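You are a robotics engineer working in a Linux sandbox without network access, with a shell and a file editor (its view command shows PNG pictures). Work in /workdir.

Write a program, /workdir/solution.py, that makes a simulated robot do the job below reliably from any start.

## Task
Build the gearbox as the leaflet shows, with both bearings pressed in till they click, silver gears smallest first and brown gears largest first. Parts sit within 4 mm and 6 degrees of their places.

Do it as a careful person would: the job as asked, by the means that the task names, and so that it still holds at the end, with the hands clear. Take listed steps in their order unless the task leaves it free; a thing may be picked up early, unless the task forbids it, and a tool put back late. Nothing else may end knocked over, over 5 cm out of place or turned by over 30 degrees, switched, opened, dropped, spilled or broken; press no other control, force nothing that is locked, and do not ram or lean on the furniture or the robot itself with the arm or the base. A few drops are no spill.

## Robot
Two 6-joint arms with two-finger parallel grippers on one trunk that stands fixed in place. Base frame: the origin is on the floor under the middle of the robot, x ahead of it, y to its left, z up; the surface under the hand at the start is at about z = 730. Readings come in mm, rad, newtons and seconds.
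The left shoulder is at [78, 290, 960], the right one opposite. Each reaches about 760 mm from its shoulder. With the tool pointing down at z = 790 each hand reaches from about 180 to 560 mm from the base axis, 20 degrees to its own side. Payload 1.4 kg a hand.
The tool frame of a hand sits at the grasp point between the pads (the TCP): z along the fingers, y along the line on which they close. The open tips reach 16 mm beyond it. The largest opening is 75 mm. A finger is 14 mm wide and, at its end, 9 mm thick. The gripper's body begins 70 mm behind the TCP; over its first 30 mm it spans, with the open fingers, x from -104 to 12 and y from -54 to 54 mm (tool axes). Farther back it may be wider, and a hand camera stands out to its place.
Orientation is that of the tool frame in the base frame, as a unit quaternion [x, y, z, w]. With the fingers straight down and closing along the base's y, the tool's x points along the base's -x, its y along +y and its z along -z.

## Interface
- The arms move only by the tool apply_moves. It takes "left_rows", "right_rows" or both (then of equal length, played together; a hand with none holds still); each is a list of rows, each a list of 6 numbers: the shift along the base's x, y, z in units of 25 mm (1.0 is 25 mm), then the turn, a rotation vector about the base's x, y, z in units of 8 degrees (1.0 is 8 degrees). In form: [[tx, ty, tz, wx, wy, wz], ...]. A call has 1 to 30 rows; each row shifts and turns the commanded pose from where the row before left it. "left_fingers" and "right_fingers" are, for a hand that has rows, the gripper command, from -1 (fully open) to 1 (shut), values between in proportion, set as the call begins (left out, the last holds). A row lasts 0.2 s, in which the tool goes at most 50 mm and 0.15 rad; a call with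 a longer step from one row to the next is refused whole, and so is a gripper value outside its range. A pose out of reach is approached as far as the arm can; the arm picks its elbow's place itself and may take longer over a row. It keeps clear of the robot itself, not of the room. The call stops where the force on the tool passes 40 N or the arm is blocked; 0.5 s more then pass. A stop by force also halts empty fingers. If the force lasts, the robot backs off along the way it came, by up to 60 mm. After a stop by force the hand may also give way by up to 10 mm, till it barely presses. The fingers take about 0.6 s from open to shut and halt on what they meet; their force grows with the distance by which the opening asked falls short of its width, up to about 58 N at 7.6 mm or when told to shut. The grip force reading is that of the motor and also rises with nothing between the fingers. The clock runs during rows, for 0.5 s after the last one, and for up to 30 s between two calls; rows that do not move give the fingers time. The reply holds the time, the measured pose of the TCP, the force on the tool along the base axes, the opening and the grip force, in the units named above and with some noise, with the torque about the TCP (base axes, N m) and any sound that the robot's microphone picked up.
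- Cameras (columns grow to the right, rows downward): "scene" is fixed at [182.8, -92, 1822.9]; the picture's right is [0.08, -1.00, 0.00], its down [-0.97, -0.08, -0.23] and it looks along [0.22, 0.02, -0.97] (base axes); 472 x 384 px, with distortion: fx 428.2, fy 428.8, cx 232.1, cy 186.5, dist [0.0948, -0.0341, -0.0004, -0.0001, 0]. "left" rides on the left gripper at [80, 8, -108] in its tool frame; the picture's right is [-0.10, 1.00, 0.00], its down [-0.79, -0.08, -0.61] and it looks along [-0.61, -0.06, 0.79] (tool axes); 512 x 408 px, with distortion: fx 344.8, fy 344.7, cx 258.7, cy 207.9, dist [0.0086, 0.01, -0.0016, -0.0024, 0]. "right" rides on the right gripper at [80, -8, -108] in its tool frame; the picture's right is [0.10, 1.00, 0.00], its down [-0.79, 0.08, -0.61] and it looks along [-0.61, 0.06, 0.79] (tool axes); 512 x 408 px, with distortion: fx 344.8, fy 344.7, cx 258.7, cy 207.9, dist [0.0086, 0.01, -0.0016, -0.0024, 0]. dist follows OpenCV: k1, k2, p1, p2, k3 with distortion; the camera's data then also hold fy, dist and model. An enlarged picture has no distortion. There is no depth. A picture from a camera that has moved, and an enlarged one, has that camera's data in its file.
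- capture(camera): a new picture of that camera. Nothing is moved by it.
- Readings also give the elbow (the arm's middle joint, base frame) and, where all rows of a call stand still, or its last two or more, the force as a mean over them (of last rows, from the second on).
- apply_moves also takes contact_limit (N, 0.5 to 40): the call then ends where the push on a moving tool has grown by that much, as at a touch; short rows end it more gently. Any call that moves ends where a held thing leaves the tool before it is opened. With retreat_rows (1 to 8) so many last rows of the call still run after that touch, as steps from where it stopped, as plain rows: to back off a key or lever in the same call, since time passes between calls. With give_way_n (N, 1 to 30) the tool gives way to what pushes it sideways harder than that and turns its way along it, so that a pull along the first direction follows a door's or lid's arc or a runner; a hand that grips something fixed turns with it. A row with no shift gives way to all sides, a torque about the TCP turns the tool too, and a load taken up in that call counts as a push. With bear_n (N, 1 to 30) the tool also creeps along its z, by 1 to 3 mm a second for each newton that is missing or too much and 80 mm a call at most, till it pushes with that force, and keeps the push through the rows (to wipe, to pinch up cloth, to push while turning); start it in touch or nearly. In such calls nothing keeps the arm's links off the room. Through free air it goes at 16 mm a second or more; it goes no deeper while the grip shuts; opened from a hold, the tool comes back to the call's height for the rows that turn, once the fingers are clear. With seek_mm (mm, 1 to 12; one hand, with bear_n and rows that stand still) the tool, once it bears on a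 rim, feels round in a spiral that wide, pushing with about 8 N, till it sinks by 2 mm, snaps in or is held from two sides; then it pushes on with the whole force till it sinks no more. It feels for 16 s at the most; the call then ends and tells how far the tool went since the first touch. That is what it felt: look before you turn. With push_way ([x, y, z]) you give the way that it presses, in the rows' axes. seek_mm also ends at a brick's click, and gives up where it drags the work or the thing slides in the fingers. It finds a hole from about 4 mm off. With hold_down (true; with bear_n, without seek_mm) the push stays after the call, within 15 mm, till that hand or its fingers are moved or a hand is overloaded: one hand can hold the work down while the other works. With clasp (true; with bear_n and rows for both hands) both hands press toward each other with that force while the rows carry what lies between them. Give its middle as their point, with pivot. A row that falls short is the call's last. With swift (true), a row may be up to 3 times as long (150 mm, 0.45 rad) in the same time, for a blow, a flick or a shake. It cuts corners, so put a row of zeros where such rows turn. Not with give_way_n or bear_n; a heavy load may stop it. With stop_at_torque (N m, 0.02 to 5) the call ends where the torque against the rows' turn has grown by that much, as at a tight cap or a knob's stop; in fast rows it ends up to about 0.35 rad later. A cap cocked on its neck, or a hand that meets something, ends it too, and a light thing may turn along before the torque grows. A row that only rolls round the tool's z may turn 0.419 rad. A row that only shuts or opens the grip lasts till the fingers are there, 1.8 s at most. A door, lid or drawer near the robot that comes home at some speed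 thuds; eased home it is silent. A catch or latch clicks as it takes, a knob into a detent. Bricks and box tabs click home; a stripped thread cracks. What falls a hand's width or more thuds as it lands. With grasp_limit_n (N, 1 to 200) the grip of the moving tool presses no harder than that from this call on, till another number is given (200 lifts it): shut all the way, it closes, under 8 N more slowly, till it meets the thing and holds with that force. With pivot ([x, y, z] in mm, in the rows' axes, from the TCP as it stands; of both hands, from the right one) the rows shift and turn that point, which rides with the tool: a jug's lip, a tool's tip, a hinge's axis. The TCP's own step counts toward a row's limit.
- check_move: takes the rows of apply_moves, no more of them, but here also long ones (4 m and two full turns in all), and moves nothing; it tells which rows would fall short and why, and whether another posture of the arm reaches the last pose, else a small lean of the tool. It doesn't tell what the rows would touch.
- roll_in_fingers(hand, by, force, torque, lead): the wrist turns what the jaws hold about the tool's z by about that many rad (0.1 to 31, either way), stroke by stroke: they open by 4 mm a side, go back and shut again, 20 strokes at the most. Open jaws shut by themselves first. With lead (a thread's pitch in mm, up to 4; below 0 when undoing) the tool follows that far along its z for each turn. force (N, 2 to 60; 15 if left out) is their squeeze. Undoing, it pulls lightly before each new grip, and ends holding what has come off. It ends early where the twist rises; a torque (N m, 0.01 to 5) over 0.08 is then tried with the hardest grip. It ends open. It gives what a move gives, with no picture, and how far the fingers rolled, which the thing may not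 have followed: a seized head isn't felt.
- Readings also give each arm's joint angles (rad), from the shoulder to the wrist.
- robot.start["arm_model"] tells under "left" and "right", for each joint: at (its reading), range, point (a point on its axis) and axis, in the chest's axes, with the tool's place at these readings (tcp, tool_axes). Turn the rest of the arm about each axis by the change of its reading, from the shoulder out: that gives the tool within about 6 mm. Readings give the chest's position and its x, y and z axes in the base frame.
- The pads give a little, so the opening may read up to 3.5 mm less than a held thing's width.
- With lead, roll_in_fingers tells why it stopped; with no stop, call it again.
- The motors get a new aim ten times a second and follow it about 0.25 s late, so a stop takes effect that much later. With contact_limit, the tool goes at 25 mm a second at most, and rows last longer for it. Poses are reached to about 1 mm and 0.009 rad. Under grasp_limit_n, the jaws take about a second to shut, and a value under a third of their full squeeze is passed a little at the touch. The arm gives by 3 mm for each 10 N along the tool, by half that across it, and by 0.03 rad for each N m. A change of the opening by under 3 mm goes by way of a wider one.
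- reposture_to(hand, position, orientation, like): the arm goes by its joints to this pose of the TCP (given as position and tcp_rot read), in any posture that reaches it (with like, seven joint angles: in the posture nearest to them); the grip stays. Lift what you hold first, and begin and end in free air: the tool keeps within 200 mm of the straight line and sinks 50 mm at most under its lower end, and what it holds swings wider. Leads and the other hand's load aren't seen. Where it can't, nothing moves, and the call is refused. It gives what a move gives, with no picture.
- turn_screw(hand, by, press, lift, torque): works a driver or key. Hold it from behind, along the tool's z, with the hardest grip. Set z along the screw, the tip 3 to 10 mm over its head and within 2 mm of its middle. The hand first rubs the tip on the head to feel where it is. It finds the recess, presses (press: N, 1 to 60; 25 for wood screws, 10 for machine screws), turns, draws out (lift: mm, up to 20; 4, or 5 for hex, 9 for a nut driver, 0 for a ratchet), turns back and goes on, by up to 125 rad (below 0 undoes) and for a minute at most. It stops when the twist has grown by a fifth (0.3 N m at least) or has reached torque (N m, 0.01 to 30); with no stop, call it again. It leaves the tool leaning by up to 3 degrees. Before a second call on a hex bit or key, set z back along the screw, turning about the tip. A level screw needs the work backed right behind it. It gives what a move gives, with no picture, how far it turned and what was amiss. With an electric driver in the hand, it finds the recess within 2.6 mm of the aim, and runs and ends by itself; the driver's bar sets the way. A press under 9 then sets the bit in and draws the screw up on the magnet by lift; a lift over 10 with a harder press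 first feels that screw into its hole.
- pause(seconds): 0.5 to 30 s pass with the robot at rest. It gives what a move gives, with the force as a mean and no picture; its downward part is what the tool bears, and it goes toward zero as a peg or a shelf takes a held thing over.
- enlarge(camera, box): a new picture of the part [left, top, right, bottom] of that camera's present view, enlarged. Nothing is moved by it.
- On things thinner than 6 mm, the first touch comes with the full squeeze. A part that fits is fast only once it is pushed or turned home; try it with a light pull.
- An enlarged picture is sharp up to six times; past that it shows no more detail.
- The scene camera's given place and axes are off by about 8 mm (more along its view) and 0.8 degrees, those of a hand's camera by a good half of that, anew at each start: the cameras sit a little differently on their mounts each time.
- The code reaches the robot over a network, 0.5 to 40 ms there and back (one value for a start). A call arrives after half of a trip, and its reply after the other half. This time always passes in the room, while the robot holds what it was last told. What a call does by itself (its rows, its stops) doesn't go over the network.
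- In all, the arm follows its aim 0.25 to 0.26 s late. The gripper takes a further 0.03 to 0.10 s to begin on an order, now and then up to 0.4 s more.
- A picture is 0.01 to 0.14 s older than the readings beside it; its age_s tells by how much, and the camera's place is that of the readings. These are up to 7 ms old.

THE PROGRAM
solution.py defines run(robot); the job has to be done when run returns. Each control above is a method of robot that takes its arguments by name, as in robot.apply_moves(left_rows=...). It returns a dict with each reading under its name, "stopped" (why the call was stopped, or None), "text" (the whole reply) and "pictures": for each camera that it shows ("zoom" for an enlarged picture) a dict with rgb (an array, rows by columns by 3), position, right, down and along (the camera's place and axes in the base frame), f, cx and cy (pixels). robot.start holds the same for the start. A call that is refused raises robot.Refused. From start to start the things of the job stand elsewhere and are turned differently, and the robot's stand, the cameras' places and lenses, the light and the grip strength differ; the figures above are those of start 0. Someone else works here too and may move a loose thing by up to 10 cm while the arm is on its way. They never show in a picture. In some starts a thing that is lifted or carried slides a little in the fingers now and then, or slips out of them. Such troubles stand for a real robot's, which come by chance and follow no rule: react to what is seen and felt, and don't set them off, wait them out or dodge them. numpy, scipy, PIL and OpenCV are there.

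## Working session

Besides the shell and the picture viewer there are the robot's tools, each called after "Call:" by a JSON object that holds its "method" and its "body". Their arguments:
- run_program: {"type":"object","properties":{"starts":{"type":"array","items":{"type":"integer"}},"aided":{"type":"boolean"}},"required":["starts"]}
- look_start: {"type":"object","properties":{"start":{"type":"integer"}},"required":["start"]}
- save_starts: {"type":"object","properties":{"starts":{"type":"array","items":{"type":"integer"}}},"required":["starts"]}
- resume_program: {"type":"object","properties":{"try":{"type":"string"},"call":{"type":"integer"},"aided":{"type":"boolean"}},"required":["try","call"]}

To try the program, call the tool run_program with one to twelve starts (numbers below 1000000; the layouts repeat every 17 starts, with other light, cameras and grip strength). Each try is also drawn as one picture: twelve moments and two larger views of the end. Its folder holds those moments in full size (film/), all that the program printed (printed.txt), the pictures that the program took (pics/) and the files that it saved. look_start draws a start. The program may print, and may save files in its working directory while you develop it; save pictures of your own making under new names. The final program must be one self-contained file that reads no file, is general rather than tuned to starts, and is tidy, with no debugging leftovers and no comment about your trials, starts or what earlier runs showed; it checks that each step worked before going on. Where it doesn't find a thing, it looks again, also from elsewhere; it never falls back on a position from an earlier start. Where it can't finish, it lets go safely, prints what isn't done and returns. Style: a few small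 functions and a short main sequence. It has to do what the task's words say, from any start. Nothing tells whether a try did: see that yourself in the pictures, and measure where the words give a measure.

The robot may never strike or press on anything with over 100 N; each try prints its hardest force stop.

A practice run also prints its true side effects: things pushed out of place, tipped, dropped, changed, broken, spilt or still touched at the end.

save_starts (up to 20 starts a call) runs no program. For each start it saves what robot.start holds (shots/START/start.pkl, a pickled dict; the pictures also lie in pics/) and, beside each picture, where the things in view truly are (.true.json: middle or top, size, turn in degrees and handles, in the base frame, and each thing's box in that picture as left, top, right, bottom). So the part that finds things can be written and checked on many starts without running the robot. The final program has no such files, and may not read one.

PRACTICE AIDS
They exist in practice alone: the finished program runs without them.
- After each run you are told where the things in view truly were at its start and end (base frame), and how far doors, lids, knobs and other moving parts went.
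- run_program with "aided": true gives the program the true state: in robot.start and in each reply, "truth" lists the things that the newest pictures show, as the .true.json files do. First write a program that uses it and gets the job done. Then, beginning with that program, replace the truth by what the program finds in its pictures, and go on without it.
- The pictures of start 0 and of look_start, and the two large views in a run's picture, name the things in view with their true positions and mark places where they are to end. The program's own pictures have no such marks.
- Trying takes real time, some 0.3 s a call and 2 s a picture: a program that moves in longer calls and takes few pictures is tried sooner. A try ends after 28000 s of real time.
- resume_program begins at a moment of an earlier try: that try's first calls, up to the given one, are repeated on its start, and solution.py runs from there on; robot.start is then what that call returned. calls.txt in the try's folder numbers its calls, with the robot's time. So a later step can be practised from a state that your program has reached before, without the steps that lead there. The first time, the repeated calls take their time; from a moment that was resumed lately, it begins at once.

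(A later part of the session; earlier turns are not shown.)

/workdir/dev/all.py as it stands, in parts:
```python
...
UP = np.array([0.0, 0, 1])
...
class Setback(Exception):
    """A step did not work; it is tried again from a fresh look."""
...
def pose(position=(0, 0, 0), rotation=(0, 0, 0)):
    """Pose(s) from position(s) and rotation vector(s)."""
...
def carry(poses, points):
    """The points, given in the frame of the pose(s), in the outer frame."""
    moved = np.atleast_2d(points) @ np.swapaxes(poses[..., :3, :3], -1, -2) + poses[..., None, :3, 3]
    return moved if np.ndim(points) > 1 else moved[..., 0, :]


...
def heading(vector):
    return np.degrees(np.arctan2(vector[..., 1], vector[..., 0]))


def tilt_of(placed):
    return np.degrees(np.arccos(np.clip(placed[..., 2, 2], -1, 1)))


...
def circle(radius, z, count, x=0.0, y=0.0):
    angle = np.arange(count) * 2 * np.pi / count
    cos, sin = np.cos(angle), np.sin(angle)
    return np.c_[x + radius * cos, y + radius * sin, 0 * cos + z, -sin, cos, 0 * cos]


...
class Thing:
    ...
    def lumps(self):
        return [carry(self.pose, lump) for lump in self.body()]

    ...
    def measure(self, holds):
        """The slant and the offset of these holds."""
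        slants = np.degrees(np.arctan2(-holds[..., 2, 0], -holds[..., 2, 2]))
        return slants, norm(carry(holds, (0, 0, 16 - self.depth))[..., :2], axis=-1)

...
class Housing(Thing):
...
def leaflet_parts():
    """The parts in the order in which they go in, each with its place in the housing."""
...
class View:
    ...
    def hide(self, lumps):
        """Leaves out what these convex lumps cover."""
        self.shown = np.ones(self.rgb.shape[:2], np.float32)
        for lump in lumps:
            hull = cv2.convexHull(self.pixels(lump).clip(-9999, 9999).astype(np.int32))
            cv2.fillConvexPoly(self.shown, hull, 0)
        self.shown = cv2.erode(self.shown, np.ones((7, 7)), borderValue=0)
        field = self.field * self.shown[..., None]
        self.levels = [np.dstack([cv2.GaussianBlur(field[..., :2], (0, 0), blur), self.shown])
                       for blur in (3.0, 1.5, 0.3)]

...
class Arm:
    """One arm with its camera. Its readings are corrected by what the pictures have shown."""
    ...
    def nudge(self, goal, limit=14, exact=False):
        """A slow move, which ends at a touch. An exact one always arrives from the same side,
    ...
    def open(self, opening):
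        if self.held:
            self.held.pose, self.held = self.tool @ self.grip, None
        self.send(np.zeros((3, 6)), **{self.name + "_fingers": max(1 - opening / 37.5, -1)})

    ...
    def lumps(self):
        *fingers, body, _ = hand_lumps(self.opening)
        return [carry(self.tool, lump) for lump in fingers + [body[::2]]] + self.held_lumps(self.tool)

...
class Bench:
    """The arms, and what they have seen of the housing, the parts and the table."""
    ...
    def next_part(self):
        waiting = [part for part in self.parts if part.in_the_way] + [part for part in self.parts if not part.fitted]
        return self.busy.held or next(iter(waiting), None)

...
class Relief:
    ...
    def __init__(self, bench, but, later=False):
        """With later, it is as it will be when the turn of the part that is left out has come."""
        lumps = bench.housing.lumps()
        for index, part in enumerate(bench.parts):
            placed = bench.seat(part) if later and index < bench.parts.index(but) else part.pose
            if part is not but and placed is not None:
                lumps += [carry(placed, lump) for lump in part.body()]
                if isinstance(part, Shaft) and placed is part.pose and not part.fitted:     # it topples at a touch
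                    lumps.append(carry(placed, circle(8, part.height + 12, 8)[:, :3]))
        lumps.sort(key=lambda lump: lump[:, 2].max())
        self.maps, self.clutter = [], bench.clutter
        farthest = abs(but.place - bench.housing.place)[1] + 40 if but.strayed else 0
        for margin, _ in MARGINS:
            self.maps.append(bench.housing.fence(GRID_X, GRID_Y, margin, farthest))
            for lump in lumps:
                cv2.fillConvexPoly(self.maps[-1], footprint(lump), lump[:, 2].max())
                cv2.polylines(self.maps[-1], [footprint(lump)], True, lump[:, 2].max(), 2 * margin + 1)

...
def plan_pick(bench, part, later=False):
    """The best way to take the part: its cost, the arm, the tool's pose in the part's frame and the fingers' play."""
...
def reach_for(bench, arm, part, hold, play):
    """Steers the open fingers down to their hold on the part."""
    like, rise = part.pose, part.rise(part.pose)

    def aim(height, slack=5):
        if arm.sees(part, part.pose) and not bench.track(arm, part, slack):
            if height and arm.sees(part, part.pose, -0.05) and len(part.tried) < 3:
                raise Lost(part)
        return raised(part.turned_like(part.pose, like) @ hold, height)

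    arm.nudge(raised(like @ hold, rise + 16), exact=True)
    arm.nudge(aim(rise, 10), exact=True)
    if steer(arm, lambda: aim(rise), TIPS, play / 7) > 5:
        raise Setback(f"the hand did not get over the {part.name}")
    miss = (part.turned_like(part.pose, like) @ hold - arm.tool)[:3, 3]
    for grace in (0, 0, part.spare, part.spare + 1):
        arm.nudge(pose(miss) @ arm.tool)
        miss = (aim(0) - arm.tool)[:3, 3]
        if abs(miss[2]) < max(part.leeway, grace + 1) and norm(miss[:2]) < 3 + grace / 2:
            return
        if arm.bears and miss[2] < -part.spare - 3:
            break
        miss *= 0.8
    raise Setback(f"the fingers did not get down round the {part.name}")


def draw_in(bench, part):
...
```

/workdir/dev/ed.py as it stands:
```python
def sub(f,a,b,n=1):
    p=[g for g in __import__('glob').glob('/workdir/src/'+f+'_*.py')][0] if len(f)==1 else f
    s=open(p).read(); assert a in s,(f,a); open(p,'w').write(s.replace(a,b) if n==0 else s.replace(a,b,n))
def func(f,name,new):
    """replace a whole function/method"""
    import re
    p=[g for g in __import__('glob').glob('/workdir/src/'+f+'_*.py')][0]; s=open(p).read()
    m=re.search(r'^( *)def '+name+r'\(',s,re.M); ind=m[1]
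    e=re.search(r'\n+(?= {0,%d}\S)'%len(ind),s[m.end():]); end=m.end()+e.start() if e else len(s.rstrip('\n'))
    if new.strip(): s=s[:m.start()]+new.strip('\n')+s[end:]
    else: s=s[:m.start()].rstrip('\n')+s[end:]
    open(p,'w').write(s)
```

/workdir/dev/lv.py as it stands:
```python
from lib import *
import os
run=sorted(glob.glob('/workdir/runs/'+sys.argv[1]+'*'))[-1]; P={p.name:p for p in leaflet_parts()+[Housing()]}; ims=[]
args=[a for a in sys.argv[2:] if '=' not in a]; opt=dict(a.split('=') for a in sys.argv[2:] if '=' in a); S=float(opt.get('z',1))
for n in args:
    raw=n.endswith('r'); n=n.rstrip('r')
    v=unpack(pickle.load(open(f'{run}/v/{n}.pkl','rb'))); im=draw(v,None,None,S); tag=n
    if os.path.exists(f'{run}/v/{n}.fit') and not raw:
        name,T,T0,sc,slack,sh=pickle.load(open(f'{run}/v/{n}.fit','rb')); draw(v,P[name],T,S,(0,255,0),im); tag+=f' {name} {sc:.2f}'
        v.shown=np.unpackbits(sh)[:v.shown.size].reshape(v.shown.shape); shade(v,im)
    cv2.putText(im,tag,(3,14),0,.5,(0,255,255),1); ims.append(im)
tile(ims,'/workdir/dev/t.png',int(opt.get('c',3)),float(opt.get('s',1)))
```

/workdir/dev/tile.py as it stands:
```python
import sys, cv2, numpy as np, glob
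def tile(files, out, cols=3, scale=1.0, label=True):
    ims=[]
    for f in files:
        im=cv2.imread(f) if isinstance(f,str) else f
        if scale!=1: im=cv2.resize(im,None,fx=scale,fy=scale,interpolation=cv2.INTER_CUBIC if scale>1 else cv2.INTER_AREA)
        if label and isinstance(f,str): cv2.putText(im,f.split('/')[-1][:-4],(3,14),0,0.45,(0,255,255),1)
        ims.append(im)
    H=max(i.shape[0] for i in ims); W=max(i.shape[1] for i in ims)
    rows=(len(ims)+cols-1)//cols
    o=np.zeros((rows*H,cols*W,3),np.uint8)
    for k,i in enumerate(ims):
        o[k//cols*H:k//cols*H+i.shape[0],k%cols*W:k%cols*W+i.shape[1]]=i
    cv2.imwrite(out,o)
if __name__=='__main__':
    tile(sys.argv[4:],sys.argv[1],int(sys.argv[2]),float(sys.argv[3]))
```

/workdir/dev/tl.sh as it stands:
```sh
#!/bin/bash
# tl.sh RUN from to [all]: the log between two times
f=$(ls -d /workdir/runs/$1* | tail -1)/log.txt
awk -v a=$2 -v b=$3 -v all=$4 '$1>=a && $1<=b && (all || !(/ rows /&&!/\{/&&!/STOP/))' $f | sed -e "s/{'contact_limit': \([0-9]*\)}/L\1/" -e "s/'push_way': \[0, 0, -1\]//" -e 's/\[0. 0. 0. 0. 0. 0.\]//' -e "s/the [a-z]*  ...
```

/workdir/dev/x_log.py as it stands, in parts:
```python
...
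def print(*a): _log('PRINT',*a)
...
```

View /workdir/dev/t.png

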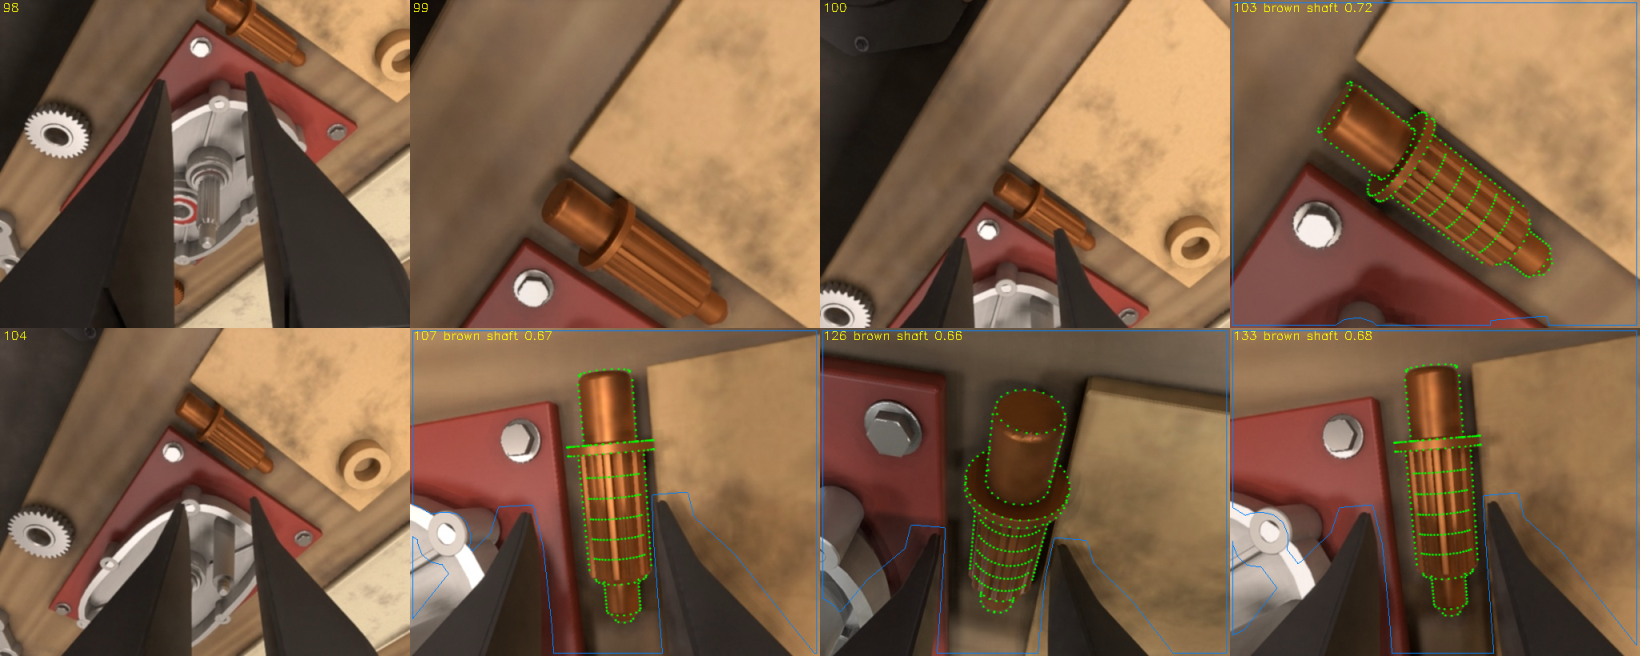

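```bash
cd /workdir/dev; ./tl.sh 045_start171 160 410 | grep -v "see#.*housing" | grep -E "==|plan|see#|STOP" | cut -c1-150 | head -50; ./tl.sh 045_start171 1990 2450 | grep -E "==|plan|PRINT|STOP|hold|SOUND|MISFIT|seek|map" | cut -c1-170; grep -n "40 N\|passed\|blocked" ../runs/045_start171/log.txt | head -3; cat ../runs/045_start171/printed.txt | head
```

```text
 161.4 plan brown shaft cost 2.1 left slant 20 off 0 pitch 20 head 43 skew 0 play 14 at [280.2 49.1 780.9]
 161.4 plan large brown gear cost 9.4 right slant 0 off 0 pitch 0 head 69 skew 0 play 14 at [420.8 -294.5 735.9]
 161.4 plan medium brown gear cost 14.4 right slant 20 off 3 pitch 20 head 1 skew 0 play 14 at [548.3 -125. 739.8]
 161.4 plan large silver gear cost 23.0 right slant 10 off 2 pitch 10 head -52 skew 0 play 14 at [242.1 -141. 736.4]
 161.4 == pick small bearing calls 97
 161.4 plan small bearing cost 10.2 left slant 0 off 0 pitch 0 head 54 skew 0 play 14 at [447.7 104. 728.5]
 180.9 see#42 small bearing 0.97 c1.0 [447.5 105.8 731.8] d [-0.2 1.8 3.4] tilt 0.8
 180.9 plan small bearing cost 6.9 left slant 5 off 1 pitch 5 head 1 skew 0 play 14 at [447.6 105.8 731.8]
 200.5 see#44 small bearing 0.93 c1.0 [446.5 102.9 731.4] d [-1.1 -2.9 -0.4] tilt 0.7
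 202.7 see#45 small bearing 0.89 c1.0 [446. 104. 730.9] d [-0.5 1.2 -0.5] tilt 0.9
 204.2 see#46 small bearing 0.84 c1.0 [447.3 103.3 729.7] d [1.4 -0.7 -1.2] tilt 1.6
 212.6 == deliver left small bearing calls 115
 212.6 see#47 small bearing 0.80 c1.0 [449.5 103.6 848.5] d [1.1 -0.2 -1.6] tilt 3.4
 212.6 == place left small bearing calls 116
 229.4 see#49 small bearing 0.65 c1.0 [358.2 -89.3 773.1] d [0.3 0.1 0.6] tilt 2.1
 259.3 == make_fast small bearing calls 136
 259.3 == inspect small bearing calls 136
 259.3 see#56 small bearing 0.94 c1.0 [355.8 -92. 760.4] d [0.5 0.7 -0. ] tilt 1.8
 259.3 == press left small bearing calls 138
 278.7 l rows 6 [0. 0. -24. -0. -0. -0.] L12 -> [355.6 -92.4 781.1] F [-1.3 3.4 1.6] w 18.8 s0.31 STOP force heard: snap
 282.5 == inspect small bearing calls 151
 282.5 see#61 small bearing 0.95 c1.0 [355.6 -91.9 759.8] d [-0.1 0.1 -0.6] tilt 1.6
 282.5 == pick large bearing calls 153
 282.5 plan large bearing cost 12.4 right slant 0 off 0 pitch 0 head -50 skew 0 play 14 at [243. -32.1 738.3]
 302.0 see#63 large bearing 0.98 c1.0 [241.2 -31.5 734.7] d [-1.7 0.6 -3.5] tilt 0.3
 302.0 plan large bearing cost 14.0 right slant 5 off 1 pitch 5 head 49 skew 0 play 14 at [241.2 -31.5 734.7]
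 318.4 see#65 large bearing 0.80 c1.0 [241.3 -30.8 737.2] d [0.1 0.7 2.5] tilt 0.5
 320.4 see#66 large bearing 0.85 c1.0 [240.7 -29.7 738.5] d [-0.6 1.2 1.3] tilt 0.7
 322.7 see#67 large bearing 0.80 c1.0 [240.5 -29.5 737.3] d [-0.2 0.1 -1.2] tilt 0.6
 324.5 see#68 large bearing 0.84 c1.0 [241.6 -30.8 738.1] d [1.1 -1.4 0.9] tilt 0.5
 331.5 == deliver right large bearing calls 175
 331.5 see#69 large bearing 0.76 c1.0 [243.4 -31.6 848.1] d [0.5 0.7 -0.3] tilt 0.3
 331.5 == place right large bearing calls 176
 343.9 see#71 large bearing 0.69 c1.0 [353. -134.9 775.3] d [0. -0.1 0.1] tilt 0.1
 348.3 r rows 5 [0. 0. -19.8 -0. 0. -0. ] L13 -> [354.4 -136.3 777.1] F [2.6 2.2 4.6] w 38.6 s0.00 STOP force
 371.4 == make_fast large bearing calls 192
 371.4 == inspect large bearing calls 192
 371.4 see#77 large bearing 0.93 c1.0 [355.6 -134.9 758.4] d [0.1 0.5 -1.9] tilt 0.3
 371.4 == press right large bearing calls 194
 387.4 r rows 6 [0. 0. -24. 0. 0. 0.] L12 -> [357.8 -138.1 780.6] F [-2.4 -1.2 3. ] w 26.0 s0.00 STOP force heard: snap
 392.0 == inspect large bearing calls 205
 392.0 see#81 large bearing 0.98 c1.0 [355.5 -135. 757.1] d [-0.2 -0.1 -1.4] tilt 0.3
 392.0 == pick silver shaft calls 207
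 392.0 plan silver shaft cost 6.0 left slant 20 off 0 pitch 19 head 0 skew 0 play 14 at [555.9 234.6 766.3]
1996.7 plan brown shaft cost 110.8 right slant -100 off 0 pitch 8 head 170 skew -8 play 12 at [317. 11.8 744. ]
1996.7 PRINT Trying again: the brown shaft can't be taken as it seems to lie.
1996.7 == survey
2209.6 map brown shaft [321 14 738] 0.74; large brown gear [421 -297 733] 0.94; small silver gear [579 -214 740] 0.81; medium brown gear [549 -126 739] 0.83; medium silve
2209.6 == pick brown shaft calls 998
2209.6 plan brown shaft cost 121.7 left slant 90 off 0 pitch 19 head -4 skew 0 play 7 at [320.5 13.8 737.9]
2229.0 plan brown shaft cost 118.0 left slant 100 off 0 pitch 24 head 1 skew 0 play 7 at [316.9 13.9 744.4]
2261.2 == deliver left brown shaft calls 1023
2261.2 hold brown shaft [2.5 -0.3 14.1] slant 101.4 side -0.2 w 19.6
2261.2 == set_down left calls 1024
2294.3 l rows 2 [0. 0. -3. 0. 0. 0.] L7 -> [318. 216.6 754.7] F [1.2 -1.1 3.6] w 19.6 s0.51 STOP force stops so far: 1, the hardest at 42 N
2295.6 l rows 2 [0. 0. -3. 0. 0. 0.] L7 -> [319.1 217.5 753.8] F [0.4 -1. 4.7] w 19.6 s0.51 STOP force stops so far: 1, the hardest at 42 N
2296.9 l rows 2 [0. 0. -3. 0. 0. 0.] L7 -> [319.2 217.5 753.8] F [0.7 -1.3 4.7] w 19.6 s0.51 STOP force stops so far: 1, the hardest at 42 N
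2303.3 == pick brown shaft calls 1043
2303.3 plan brown shaft cost 25.1 right slant -51 off 0 pitch 44 head 65 skew 0 play 14 at [323.4 225.1 740.1]
2321.5 plan brown shaft cost 15.1 right slant -51 off 0 pitch 44 head 56 skew 0 play 14 at [326.4 226.4 746.4]
2348.2 == deliver right brown shaft calls 1062
2348.2 hold brown shaft [-0.1 0. 9.8] slant -50.1 side -0.0 w 19.4
2348.2 == place right brown shaft calls 1062
2364.7 hold brown shaft [-0.1 0. 9.8] slant -50.1 side -0.0 w 19.4
2377.2 == make_fast brown shaft calls 1077
2377.2 == inspect brown shaft calls 1077
2377.2 MISFIT brown shaft False [1.3 -2.5 8.6] 4.6
2377.2 == pick brown shaft calls 1079
2377.2 plan brown shaft cost 4.0 left slant 20 off 0 pitch 25 head -62 skew 0 play 14 at [356.8 -137.7 790.6]
2395.8 plan brown shaft cost 2.6 left slant 25 off 0 pitch 26 head -75 skew 0 play 14 at [356.7 -136.3 781.1]
2420.2 == deliver left brown shaft calls 1100
2420.2 hold brown shaft [2.4 -0.2 10.5] slant 24.9 side 0.4 w 19.6
2420.2 == place left brown shaft calls 1101
2430.4 hold brown shaft [2.5 -0.2 10.5] slant 25.3 side 0.3 w 19.6
2446.9 == make_fast brown shaft calls 1119
2446.9 == inspect brown shaft calls 1119
2446.9 MISFIT brown shaft True [0.1 -1. 0.1] 1.9
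2446.9 == pick large brown gear calls 1121
2446.9 plan large brown gear cost 10.2 right slant -5 off 1 pitch 5 head -31 skew 0 play 14 at [421.4 -296.6 733.3]
806:1857.3   l rows 5 [ -2.1  -2.5 -12.2  -1.5  -0.5  -1.5] {'contact_limit': 14} -> [328.8  25.5 780.2] F [ 6.8  1.3 14.8] w 26.2 s0.23 STOP the force on the tool passed its stops so far: 1, the hardest at 42 N
fitted 11 loose False
```

```bash
cd /workdir/dev; ls ../runs/045_start171/film | head -20; python3 lv.py 045_start171 18r 19 30r 31r 32r 33r 34r 35r 36r 37r 38r 39r c=4 s=0.75
```

```text
00_0s.png
01_50s.png
02_138s.png
03_254s.png
04_410s.png
05_778s.png
06_968s.png
07_1329s.png
08_1646s.png
09_2041s.png
10_2802s.png
11_3008s.png
```

View /workdir/dev/t.png

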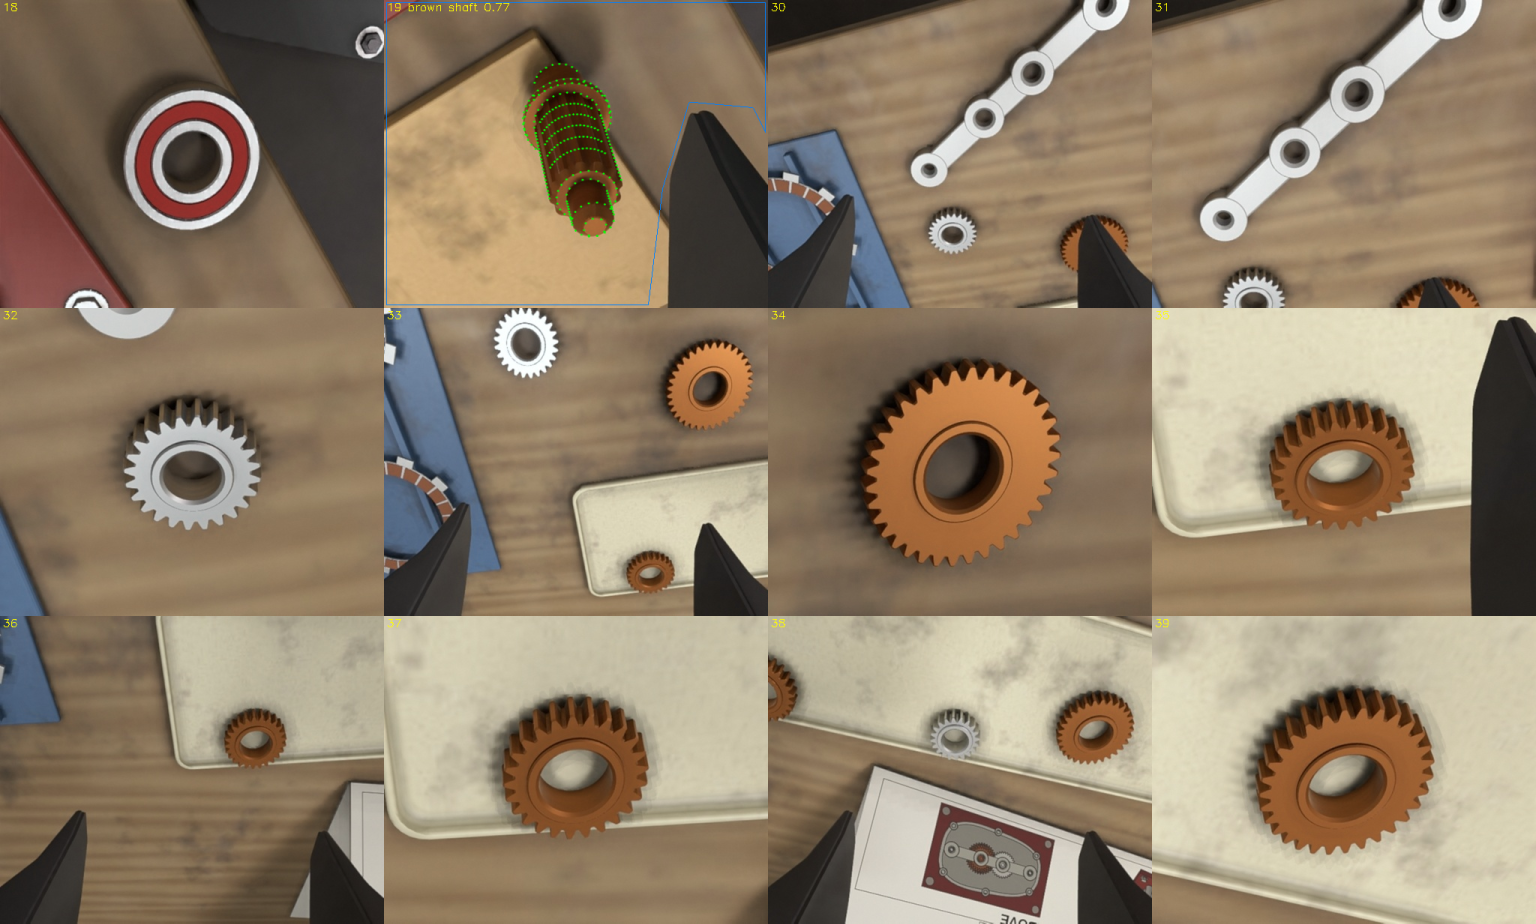

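```bash
cd /workdir/dev; python3 -c "
import cv2,glob
from tile import tile
tile([cv2.imread(f) for f in sorted(glob.glob('/workdir/runs/045_start171/film/*'))[2:10]],'/workdir/dev/t1.png',4,.6)"; python3 lv.py 045_start171 43r 48r 55r 60r 62r 64r 70r 76r 80r 89r 91r 96r c=4 s=0.75
```

```text
(no output)
```

View /workdir/dev/t.png

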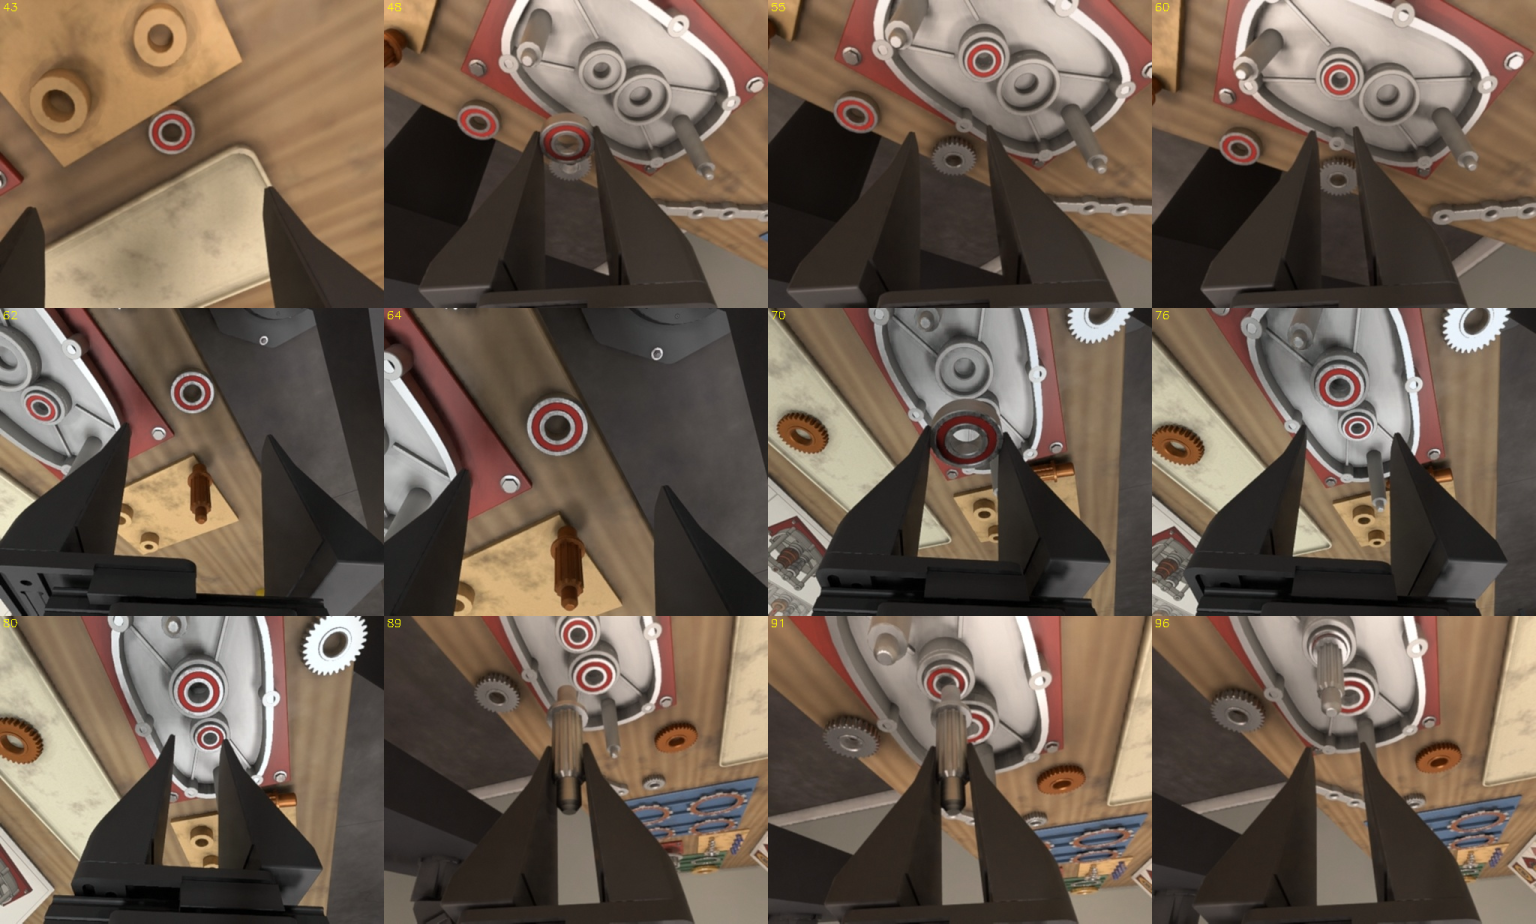

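View /workdir/dev/t1.png

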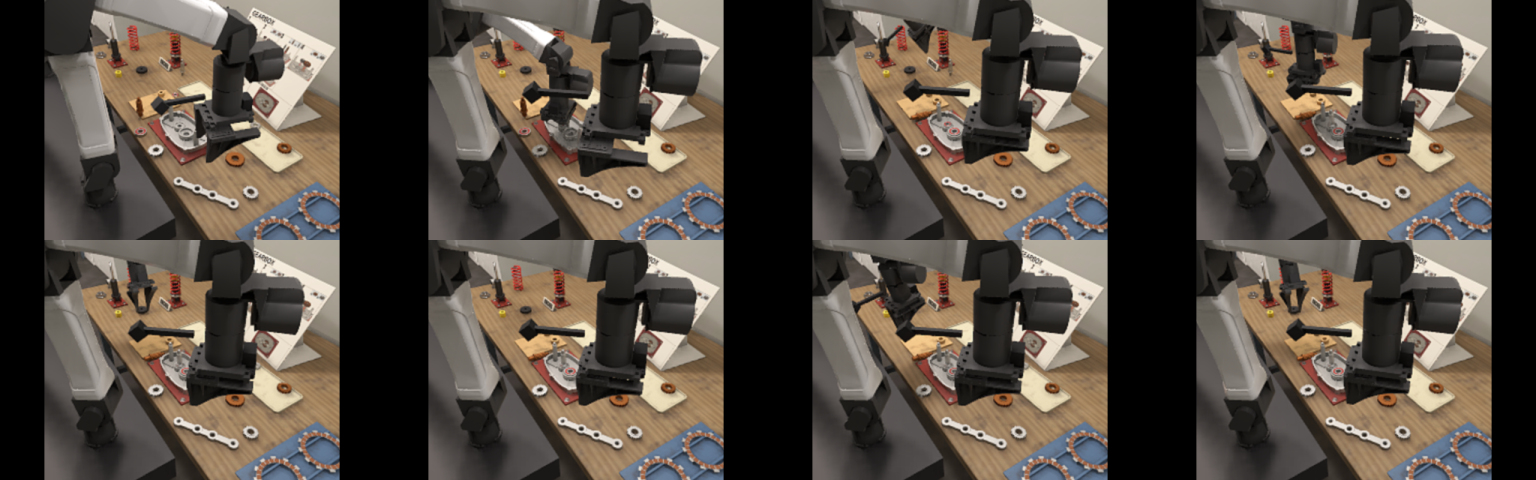

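```bash
cd /workdir/dev; cat c6.py; ls ../runs/045_start171/st | sort -n | head -12; ./tl.sh 045_start178 440 500 | grep -E "==|plan|see#.*shaft|PRINT|map|find" | cut -c1-150;  ./tl.sh 045_start181 600 760 | grep -E "==|plan|hold|PRINT|map|find|err|L13" | cut -c1-150
```

```text
from lib import *
class R: 
    def __init__(s,l): s.start=pickle.load(open(f'/workdir/shots/{l}/start.pkl','rb'))
HX={}
for L in (map(int,sys.argv[1:]) if len(sys.argv)>1 else range(17)):
    b=Bench(R(L)); b.clutter[:]=0; T=truth(L)
    ref=T.get('black spring cap') or None
    if ref: h=np.array(ref['centre'][:2])+(-65,-465)
    else:
        c=[t for t in T.values() if 'drain' in t['name']]; h=np.array(c[0]['centre'][:2])+(-65,502) if c else None
    if L==6: h=np.array([375.,-5])
    if h is None: print(L,'no housing',list(T)); continue
    b.housing.pose=pose((*h,730))
    for p in b.parts:
        if p.name not in T: continue
        t=T[p.name]; Rr=turn('z',t['yaw']+(90 if p.name=='bridge' else 0))@turn('y',t['tilt'] if p.name!='bridge' else 0)
        if 0<t['tilt']<45 and abs(t['centre'][0]-h[0])<95 and abs(t['centre'][1]-h[1])<115: Rr=turn('y',t['tilt']*np.sign(t['centre'][0]-h[0]))
        p.pose=pose(t['centre'])@Rr@pose(-p.middle)
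    S=[p for p in b.parts[3:] if shut_in(b,p)]
    for p in S: r=plan_pick(b,p); print('shut in',p.name,round(r[0]),r[1].name,r[3],np.round(p.measure(r[2])),'st%.2f'%r[1].strain(p.pose@r[2]),end='; '); p.pose=None
    out=[]; t0=time.time()
    for p in b.parts:
        if p.pose is not None:
            p.pose=raised(p.pose,max(-p.clearance(p.pose),0))
            c,arm,hold,play=plan_pick(b,p); on=seat_effort(b,arm,Relief(b,p),p,hold[None])[0][0]; sl=np.degrees(np.arctan2(-hold[2,0],-hold[2,2]))
            if c>14 or on>14: out.append(f"{p.name}{p.place.round().astype(int).tolist()} t{tilt_of(p.pose):.0f} {c:.0f}/{on:.0f} {arm.name[0]} s{sl:.0f} o{p.measure(hold)[1]:.0f} p{play} k{np.degrees(hold[2,1]):.0f} st{arm.strain(p.pose@hold):.2f}")
        p.pose=b.seat(p); p.fitted=True
    print(L,h,'; '.join(out))
97_162.4.pkl
115_213.6.pkl
136_261.8.pkl
153_283.5.pkl
175_332.6.pkl
192_372.4.pkl
207_393.1.pkl
229_441.2.pkl
250_472.4.pkl
252_472.4.pkl
261_482.9.pkl
285_528.1.pkl
 449.4 see#94 silver shaft 0.56 c1.0 [414.1 -15.3 807.6] d [-0. -0.5 -3.4] tilt 0.8
 465.8 == make_fast silver shaft calls 247
 465.8 == inspect silver shaft calls 247
 465.8 see#101 silver shaft 0.63 c1.0 [417.4 -12. 781.9] d [0. 0. 0.] tilt 0.1
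 465.8 == pick brown shaft calls 249
 465.8 plan brown shaft cost 5.4 left slant 25 off 0 pitch 24 head 12 skew 0 play 14 at [464.5 352.3 765.2]
 474.0 see#102 brown shaft 0.72 c1.0 [460. 355. 766.8] d [-4.4 2.7 1.6] tilt 1.0
 474.0 plan brown shaft cost 4.0 left slant 20 off 0 pitch 20 head 9 skew 0 play 14 at [460. 355. 766.8]
 487.0 see#104 brown shaft 0.00 c0.0 [445.6 347.5 769.5] d [-14.5 -7.4 2.7] tilt 13.8
 487.0 PRINT Trying again: the brown shaft is not where it should be.
 491.0 == survey
 493.7 find#105 brown shaft 0.36 [395. 411. 736.] t96
 493.7 see#106 brown shaft 0.32 c1.0 [394.4 410.4 739.2] d [-0.7 -0.7 3.7] tilt 96.0
 610.4 == pick brown shaft calls 325
 610.4 plan brown shaft cost 24.4 left slant -55 off 0 pitch 39 head 0 skew 0 play 14 at [394.6 211.2 739.1]
 616.6 plan brown shaft cost 24.9 left slant -55 off 0 pitch 39 head 1 skew 0 play 14 at [399. 216.5 739.1]
 646.9 == deliver left brown shaft calls 342
 646.9 hold brown shaft [0.4 -0. 11.6] slant -54.8 side -0.0 w 19.3
 646.9 == place left brown shaft calls 342
 658.9 err [-7.2 17.7 95.8] tilt 3.2
 665.5 hold brown shaft [0.4 -0. 11.6] slant -54.8 side -0.0 w 19.3
 665.5 err [3.5 4.6 40.8] tilt 0.4
 668.8 err [3.3 4.2 37. ] tilt 0.6
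 672.9 err [0.5 3.3 25.1] tilt 0.2
 676.3 err [0.1 3.7 25.1] tilt 0.3
 680.3 err [0.2 3. 27.7] tilt 0.6
 683.4 err [0.2 2.9 27.6] tilt 0.6
 687.6 err [-0.8 4.6 22.9] tilt 0.5
 687.6 PRINT Trying again: the brown shaft did not go in.
 695.3 == deliver left brown shaft calls 371
 695.3 == set_down left calls 371
 733.8 == make_fast large bearing calls 385
 733.8 == inspect large bearing calls 385
 741.4 == pick brown shaft calls 390
 741.4 plan brown shaft cost 7.0 left slant 30 off 0 pitch 29 head -27 skew 0 play 14 at [460.9 197.3 779.6]
 748.5 plan brown shaft cost 7.1 left slant 30 off 0 pitch 29 head -10 skew 0 play 14 at [466.1 199. 764.9]
```

```bash
cd /workdir/dev; ./tl.sh 045_start178 474 490 all | cut -c1-170; ./tl.sh 045_start181 658 690 all| cut -c1-170; python3 lv.py 045_start178 101r 102 103r 104 105r 106 c=3 s=0.8
```

```text
 474.0 l rows 19 [39.6 342.8 20.8 20. 11.4 93.7] -> [456.5 344.5 883. ] F [-4.4 -0.3 -0.2] w 24.4 s0.06 
 474.0 see#102 brown shaft 0.72 c1.0 [460. 355. 766.8] d [-4.4 2.7 1.6] tilt 1.0
 474.0 plan brown shaft cost 4.0 left slant 20 off 0 pitch 20 head 9 skew 0 play 14 at [460. 355. 766.8]
 480.8 l rows 5 [-9.7 5.1 -26.4 3.6 -19.3 2.8] -> [443.3 348.5 857.1] F [3.2 0.2 -0.2] w 24.4 s0.00 
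 484.0 l rows 3 fingers 0.08 -> [447.1 350.9 859. ] F [-0.6 -0.3 0.2] w 34.3 s0.00 
 487.0 l rows 8 [9.2 3.1 -18.3 0. -1.1 -0.1] L14 -> [454.2 354.3 840.1] F [-0.5 0.5 1.5] w 34.3 s0.00 
 487.0 see#104 brown shaft 0.00 c0.0 [445.6 347.5 769.5] d [-14.5 -7.4 2.7] tilt 13.8
 487.0 PRINT Trying again: the brown shaft is not where it should be.
 658.9 l rows 15 [51.3 -92.6 3. 56.1 -0. -28.8] -> [458.7 -134.3 897. ] F [-2.1 6.2 -1. ] w 19.3 s0.63 
 658.9 see#126 housing 0.77 c1.0 [471.4 -127.4 753.5] d [-5.2 -1.9 3.5] tilt 0.8
 658.9 err [-7.2 17.7 95.8] tilt 3.2
 665.5 l rows 19 [6. -20.6 -68.1 2.9 -1.3 1. ] L14 -> [471. -146.6 837.4] F [-0.6 3.4 -0.8] w 19.3 s0.90 
 665.5 hold brown shaft [0.4 -0. 11.6] slant -54.8 side -0.0 w 19.3
 665.5 see#127 housing 0.79 c1.0 [475.9 -129.4 749.4] d [-0.7 -3.9 -0.6] tilt 0.2
 665.5 err [3.5 4.6 40.8] tilt 0.4
 668.8 l rows 7 [-3.8 -4.7 -16.9 -0. -0.4 0.7] L14 -> [470.4 -143.4 834.1] F [-0.6 1.1 -1.2] w 19.3 s0.85 
 668.8 see#128 housing 0.78 c1.0 [476.5 -124.5 750.3] d [-0.1 1. 0.3] tilt 0.1
 668.8 err [3.3 4.2 37. ] tilt 0.6
 672.9 l rows 6 [-3.6 -3.8 -13. -0.5 -0.4 0.6] L14 -> [466.8 -145.6 822.8] F [-1.1 1.3 -0.6] w 19.3 s0.92 
 672.9 see#129 housing 0.75 c1.0 [477.9 -126.2 750.4] d [1.3 -0.7 0.4] tilt 0.1
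 672.9 err [0.5 3.3 25.1] tilt 0.2
 676.3 l rows 6 [-0.5 -3.2 -1.1 -0.2 -0.1 0.2] L14 -> [465.2 -144. 822.9] F [0.6 -0.1 -1.7] w 19.3 s0.90 
 676.3 see#130 housing 0.76 c1.0 [474.9 -124.7 750.6] d [-1.8 0.8 0.6] tilt 0.1
 676.3 err [0.1 3.7 25.1] tilt 0.3
 680.3 l rows 6 [-0.2 -3.4 -1.1 -0.3 -0.2 0.2] L14 -> [467.7 -145. 823. ] F [-0.3 1.5 0. ] w 19.3 s0.92 
 680.3 see#131 housing 0.75 c1.0 [475.7 -126.2 749.5] d [-0.9 -0.7 -0.5] tilt 0.1
 680.3 err [0.2 3. 27.7] tilt 0.6
 683.4 l rows 6 [0.4 -3.1 -3.7 0.1 0.6 -0.1] L14 -> [468.3 -144.1 823.5] F [0.1 1. -0.4] w 19.3 s0.90 
 683.4 see#132 housing 0.75 c1.0 [476.7 -125.5 750. ] d [0. 0. 0.] tilt 0.0
 683.4 err [0.2 2.9 27.6] tilt 0.6
 687.6 l rows 6 [0.3 -3. -3.6 0.1 0.6 -0.1] L14 -> [467.5 -143.9 820.8] F [0.6 0.2 -0.2] w 19.3 s0.94 
 687.6 see#133 housing 0.76 c1.0 [478. -124.2 751. ] d [1.3 1.3 1. ] tilt 0.1
 687.6 err [-0.8 4.6 22.9] tilt 0.5
 687.6 steer off 4.70
 687.6 PRINT Trying again: the brown shaft did not go in.
```

View /workdir/dev/t.png

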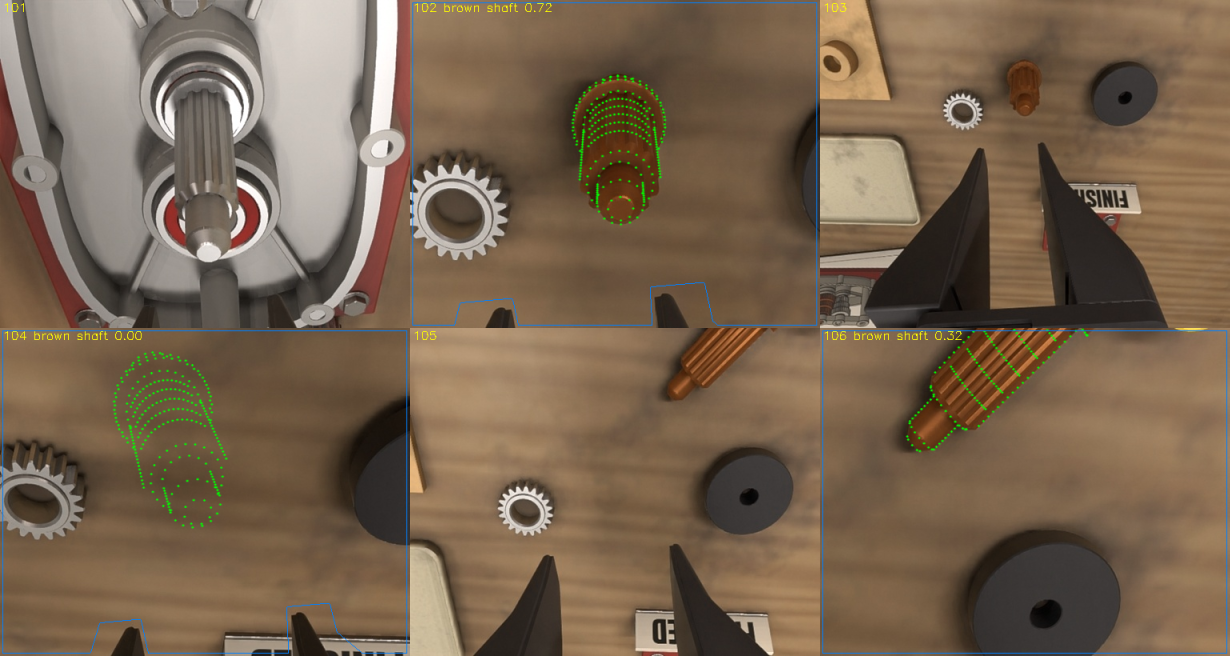

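```bash
cd /workdir/dev; cp -r ../src ../src_045; python3 c6.py > c6_old.txt 2>&1; cat > e9.py <<'EOF'
import sys; sys.path.insert(0,'/workdir/dev')
from ed import *
sub('f','''        lumps = bench.housing.lumps()
        for index''','''        lumps, shaky = bench.housing.lumps(), []
        for index''')
sub('f','''                if isinstance(part, Shaft) and placed is part.pose and not part.fitted:     # it topples at a touch
                    lumps.append(carry(placed, circle(8, part.height + 12, 8)[:, :3]))
        lumps.sort(key=lambda lump: lump[:, 2].max())
''','''                if isinstance(part, Shaft) and placed is part.pose and not part.fitted and tilt_of(placed) < 30:
                    shaky.append(carry(placed, part.height * UP))       # it topples at a touch
''')
sub('f','''            for lump in lumps:
''','''            berths = [top + circle(8 + margin, 12 + 2 * margin, 8)[:, :3] for top in shaky]
            for lump in sorted(lumps + berths, key=lambda lump: lump[:, 2].max()):
''')
sub('g','''    for grace in (0, 0, part.spare, part.spare + 1):
        arm.nudge(pose(miss) @ arm.tool)
''','''    for share, grace in ((1, 0), (0.8, 0), (0.8, part.spare), (0.8, part.spare + 1)):
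        arm.nudge(pose(share * miss) @ arm.tool)
''')
sub('g','''            break
        miss *= 0.8
    raise Setback(f"the fingers did not get down round the {part.name}")
''','''            break
    if len(part.tried) < 3 or norm(miss) > part.spare + 2 + part.depth:     # in the end a shallow hold must do
        raise Setback(f"the fingers did not get down round the {part.name}")
''')
EOF
python3 e9.py; python3 c6.py > c6_new.txt 2>&1; diff c6_old.txt c6_new.txt | cut -c1-420
cat > d17.py <<'EOF'
from lib import *
def load(f):
    D=pickle.load(open(f,'rb')); b=Bench.__new__(Bench)
    b.housing,b.parts=Housing(),leaflet_parts(); b.housing.pose=D['housing']; b.arms=[]; b.clutter=cv2.imdecode(D['clutter'],0).astype(np.float32)/255
    for p,d in zip(b.parts,D['parts']): p.__dict__.update(d)
    for d in D['arms']:
        a=Arm.__new__(Arm); a.__dict__.update(d); a.held={p.name:p for p in b.parts}.get(a.held); b.arms.append(a)
    b.busy=[a for a in b.arms if a.name==D['busy']][0]; return b
def show(b,part):
    t=time.time(); r=plan_pick(b,part); T=part.pose@r[2]
    print(part.name,'cost %.1f'%r[0],r[1].name,'slant %.0f'%part.measure(r[2])[0],'pitch %.0f'%(180-tilt_of(T)),'head %.0f'%heading(-T[:3,0]),'play',r[3],'at',part.place,'%.1fs'%(time.time()-t))
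if __name__=='__main__':
    b=load(glob.glob(f'/workdir/runs/{sys.argv[1]}/st/{sys.argv[2]}_*')[0]); show(b,b.next_part())
EOF
python3 d17.py 045_start171 153
```

```text
Still running in the background as job /tmp/bash_jobs.1000/180087d11e1f (pid 6802).
```

```bash
sleep 5; cat /tmp/bash_jobs.1000/180087d11e1f/stdout; cd /workdir/dev; wc -l c6_old.txt c6_new.txt; top -bn1 | head -12
```

```text
  17 c6_old.txt
   0 c6_new.txt
  17 total
top - 23:54:03 up  7:34,  0 users,  load average: 1.06, 0.93, 0.65
Tasks: 75 total, 2 running, 73 sleep, 0 d-sleep, 0 stopped, 0 zombie
%Cpu(s):  2.3 us, 47.7 sy,  0.0 ni, 45.5 id,  2.3 wa,  0.0 hi,  2.3 si,  0.0 st 
MiB Mem :   3987.2 total,   3297.3 free,    499.9 used,    485.9 buff/cache     
MiB Swap:      0.0 total,      0.0 free,      0.0 used.   3487.3 avail Mem 

  PID USER      PR  NI    VIRT    RES    SHR S  %CPU  %MEM     TIME+ COMMAND
 6811 agent     20   0  556440 168212  46444 R 102.5   4.1   3:20.15 python3.13
    1 root      10 -10   62868  11768   9064 S   0.0   0.3   2:31.78 process_a+
    2 root      20   0       0      0      0 S   0.0   0.0   0:00.01 kthreadd
    3 root      20   0       0      0      0 S   0.0   0.0   0:00.00 pool_work+
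    4 root       0 -20       0      0      0 I   0.0   0.0   0:00.00 kworker/R+
```

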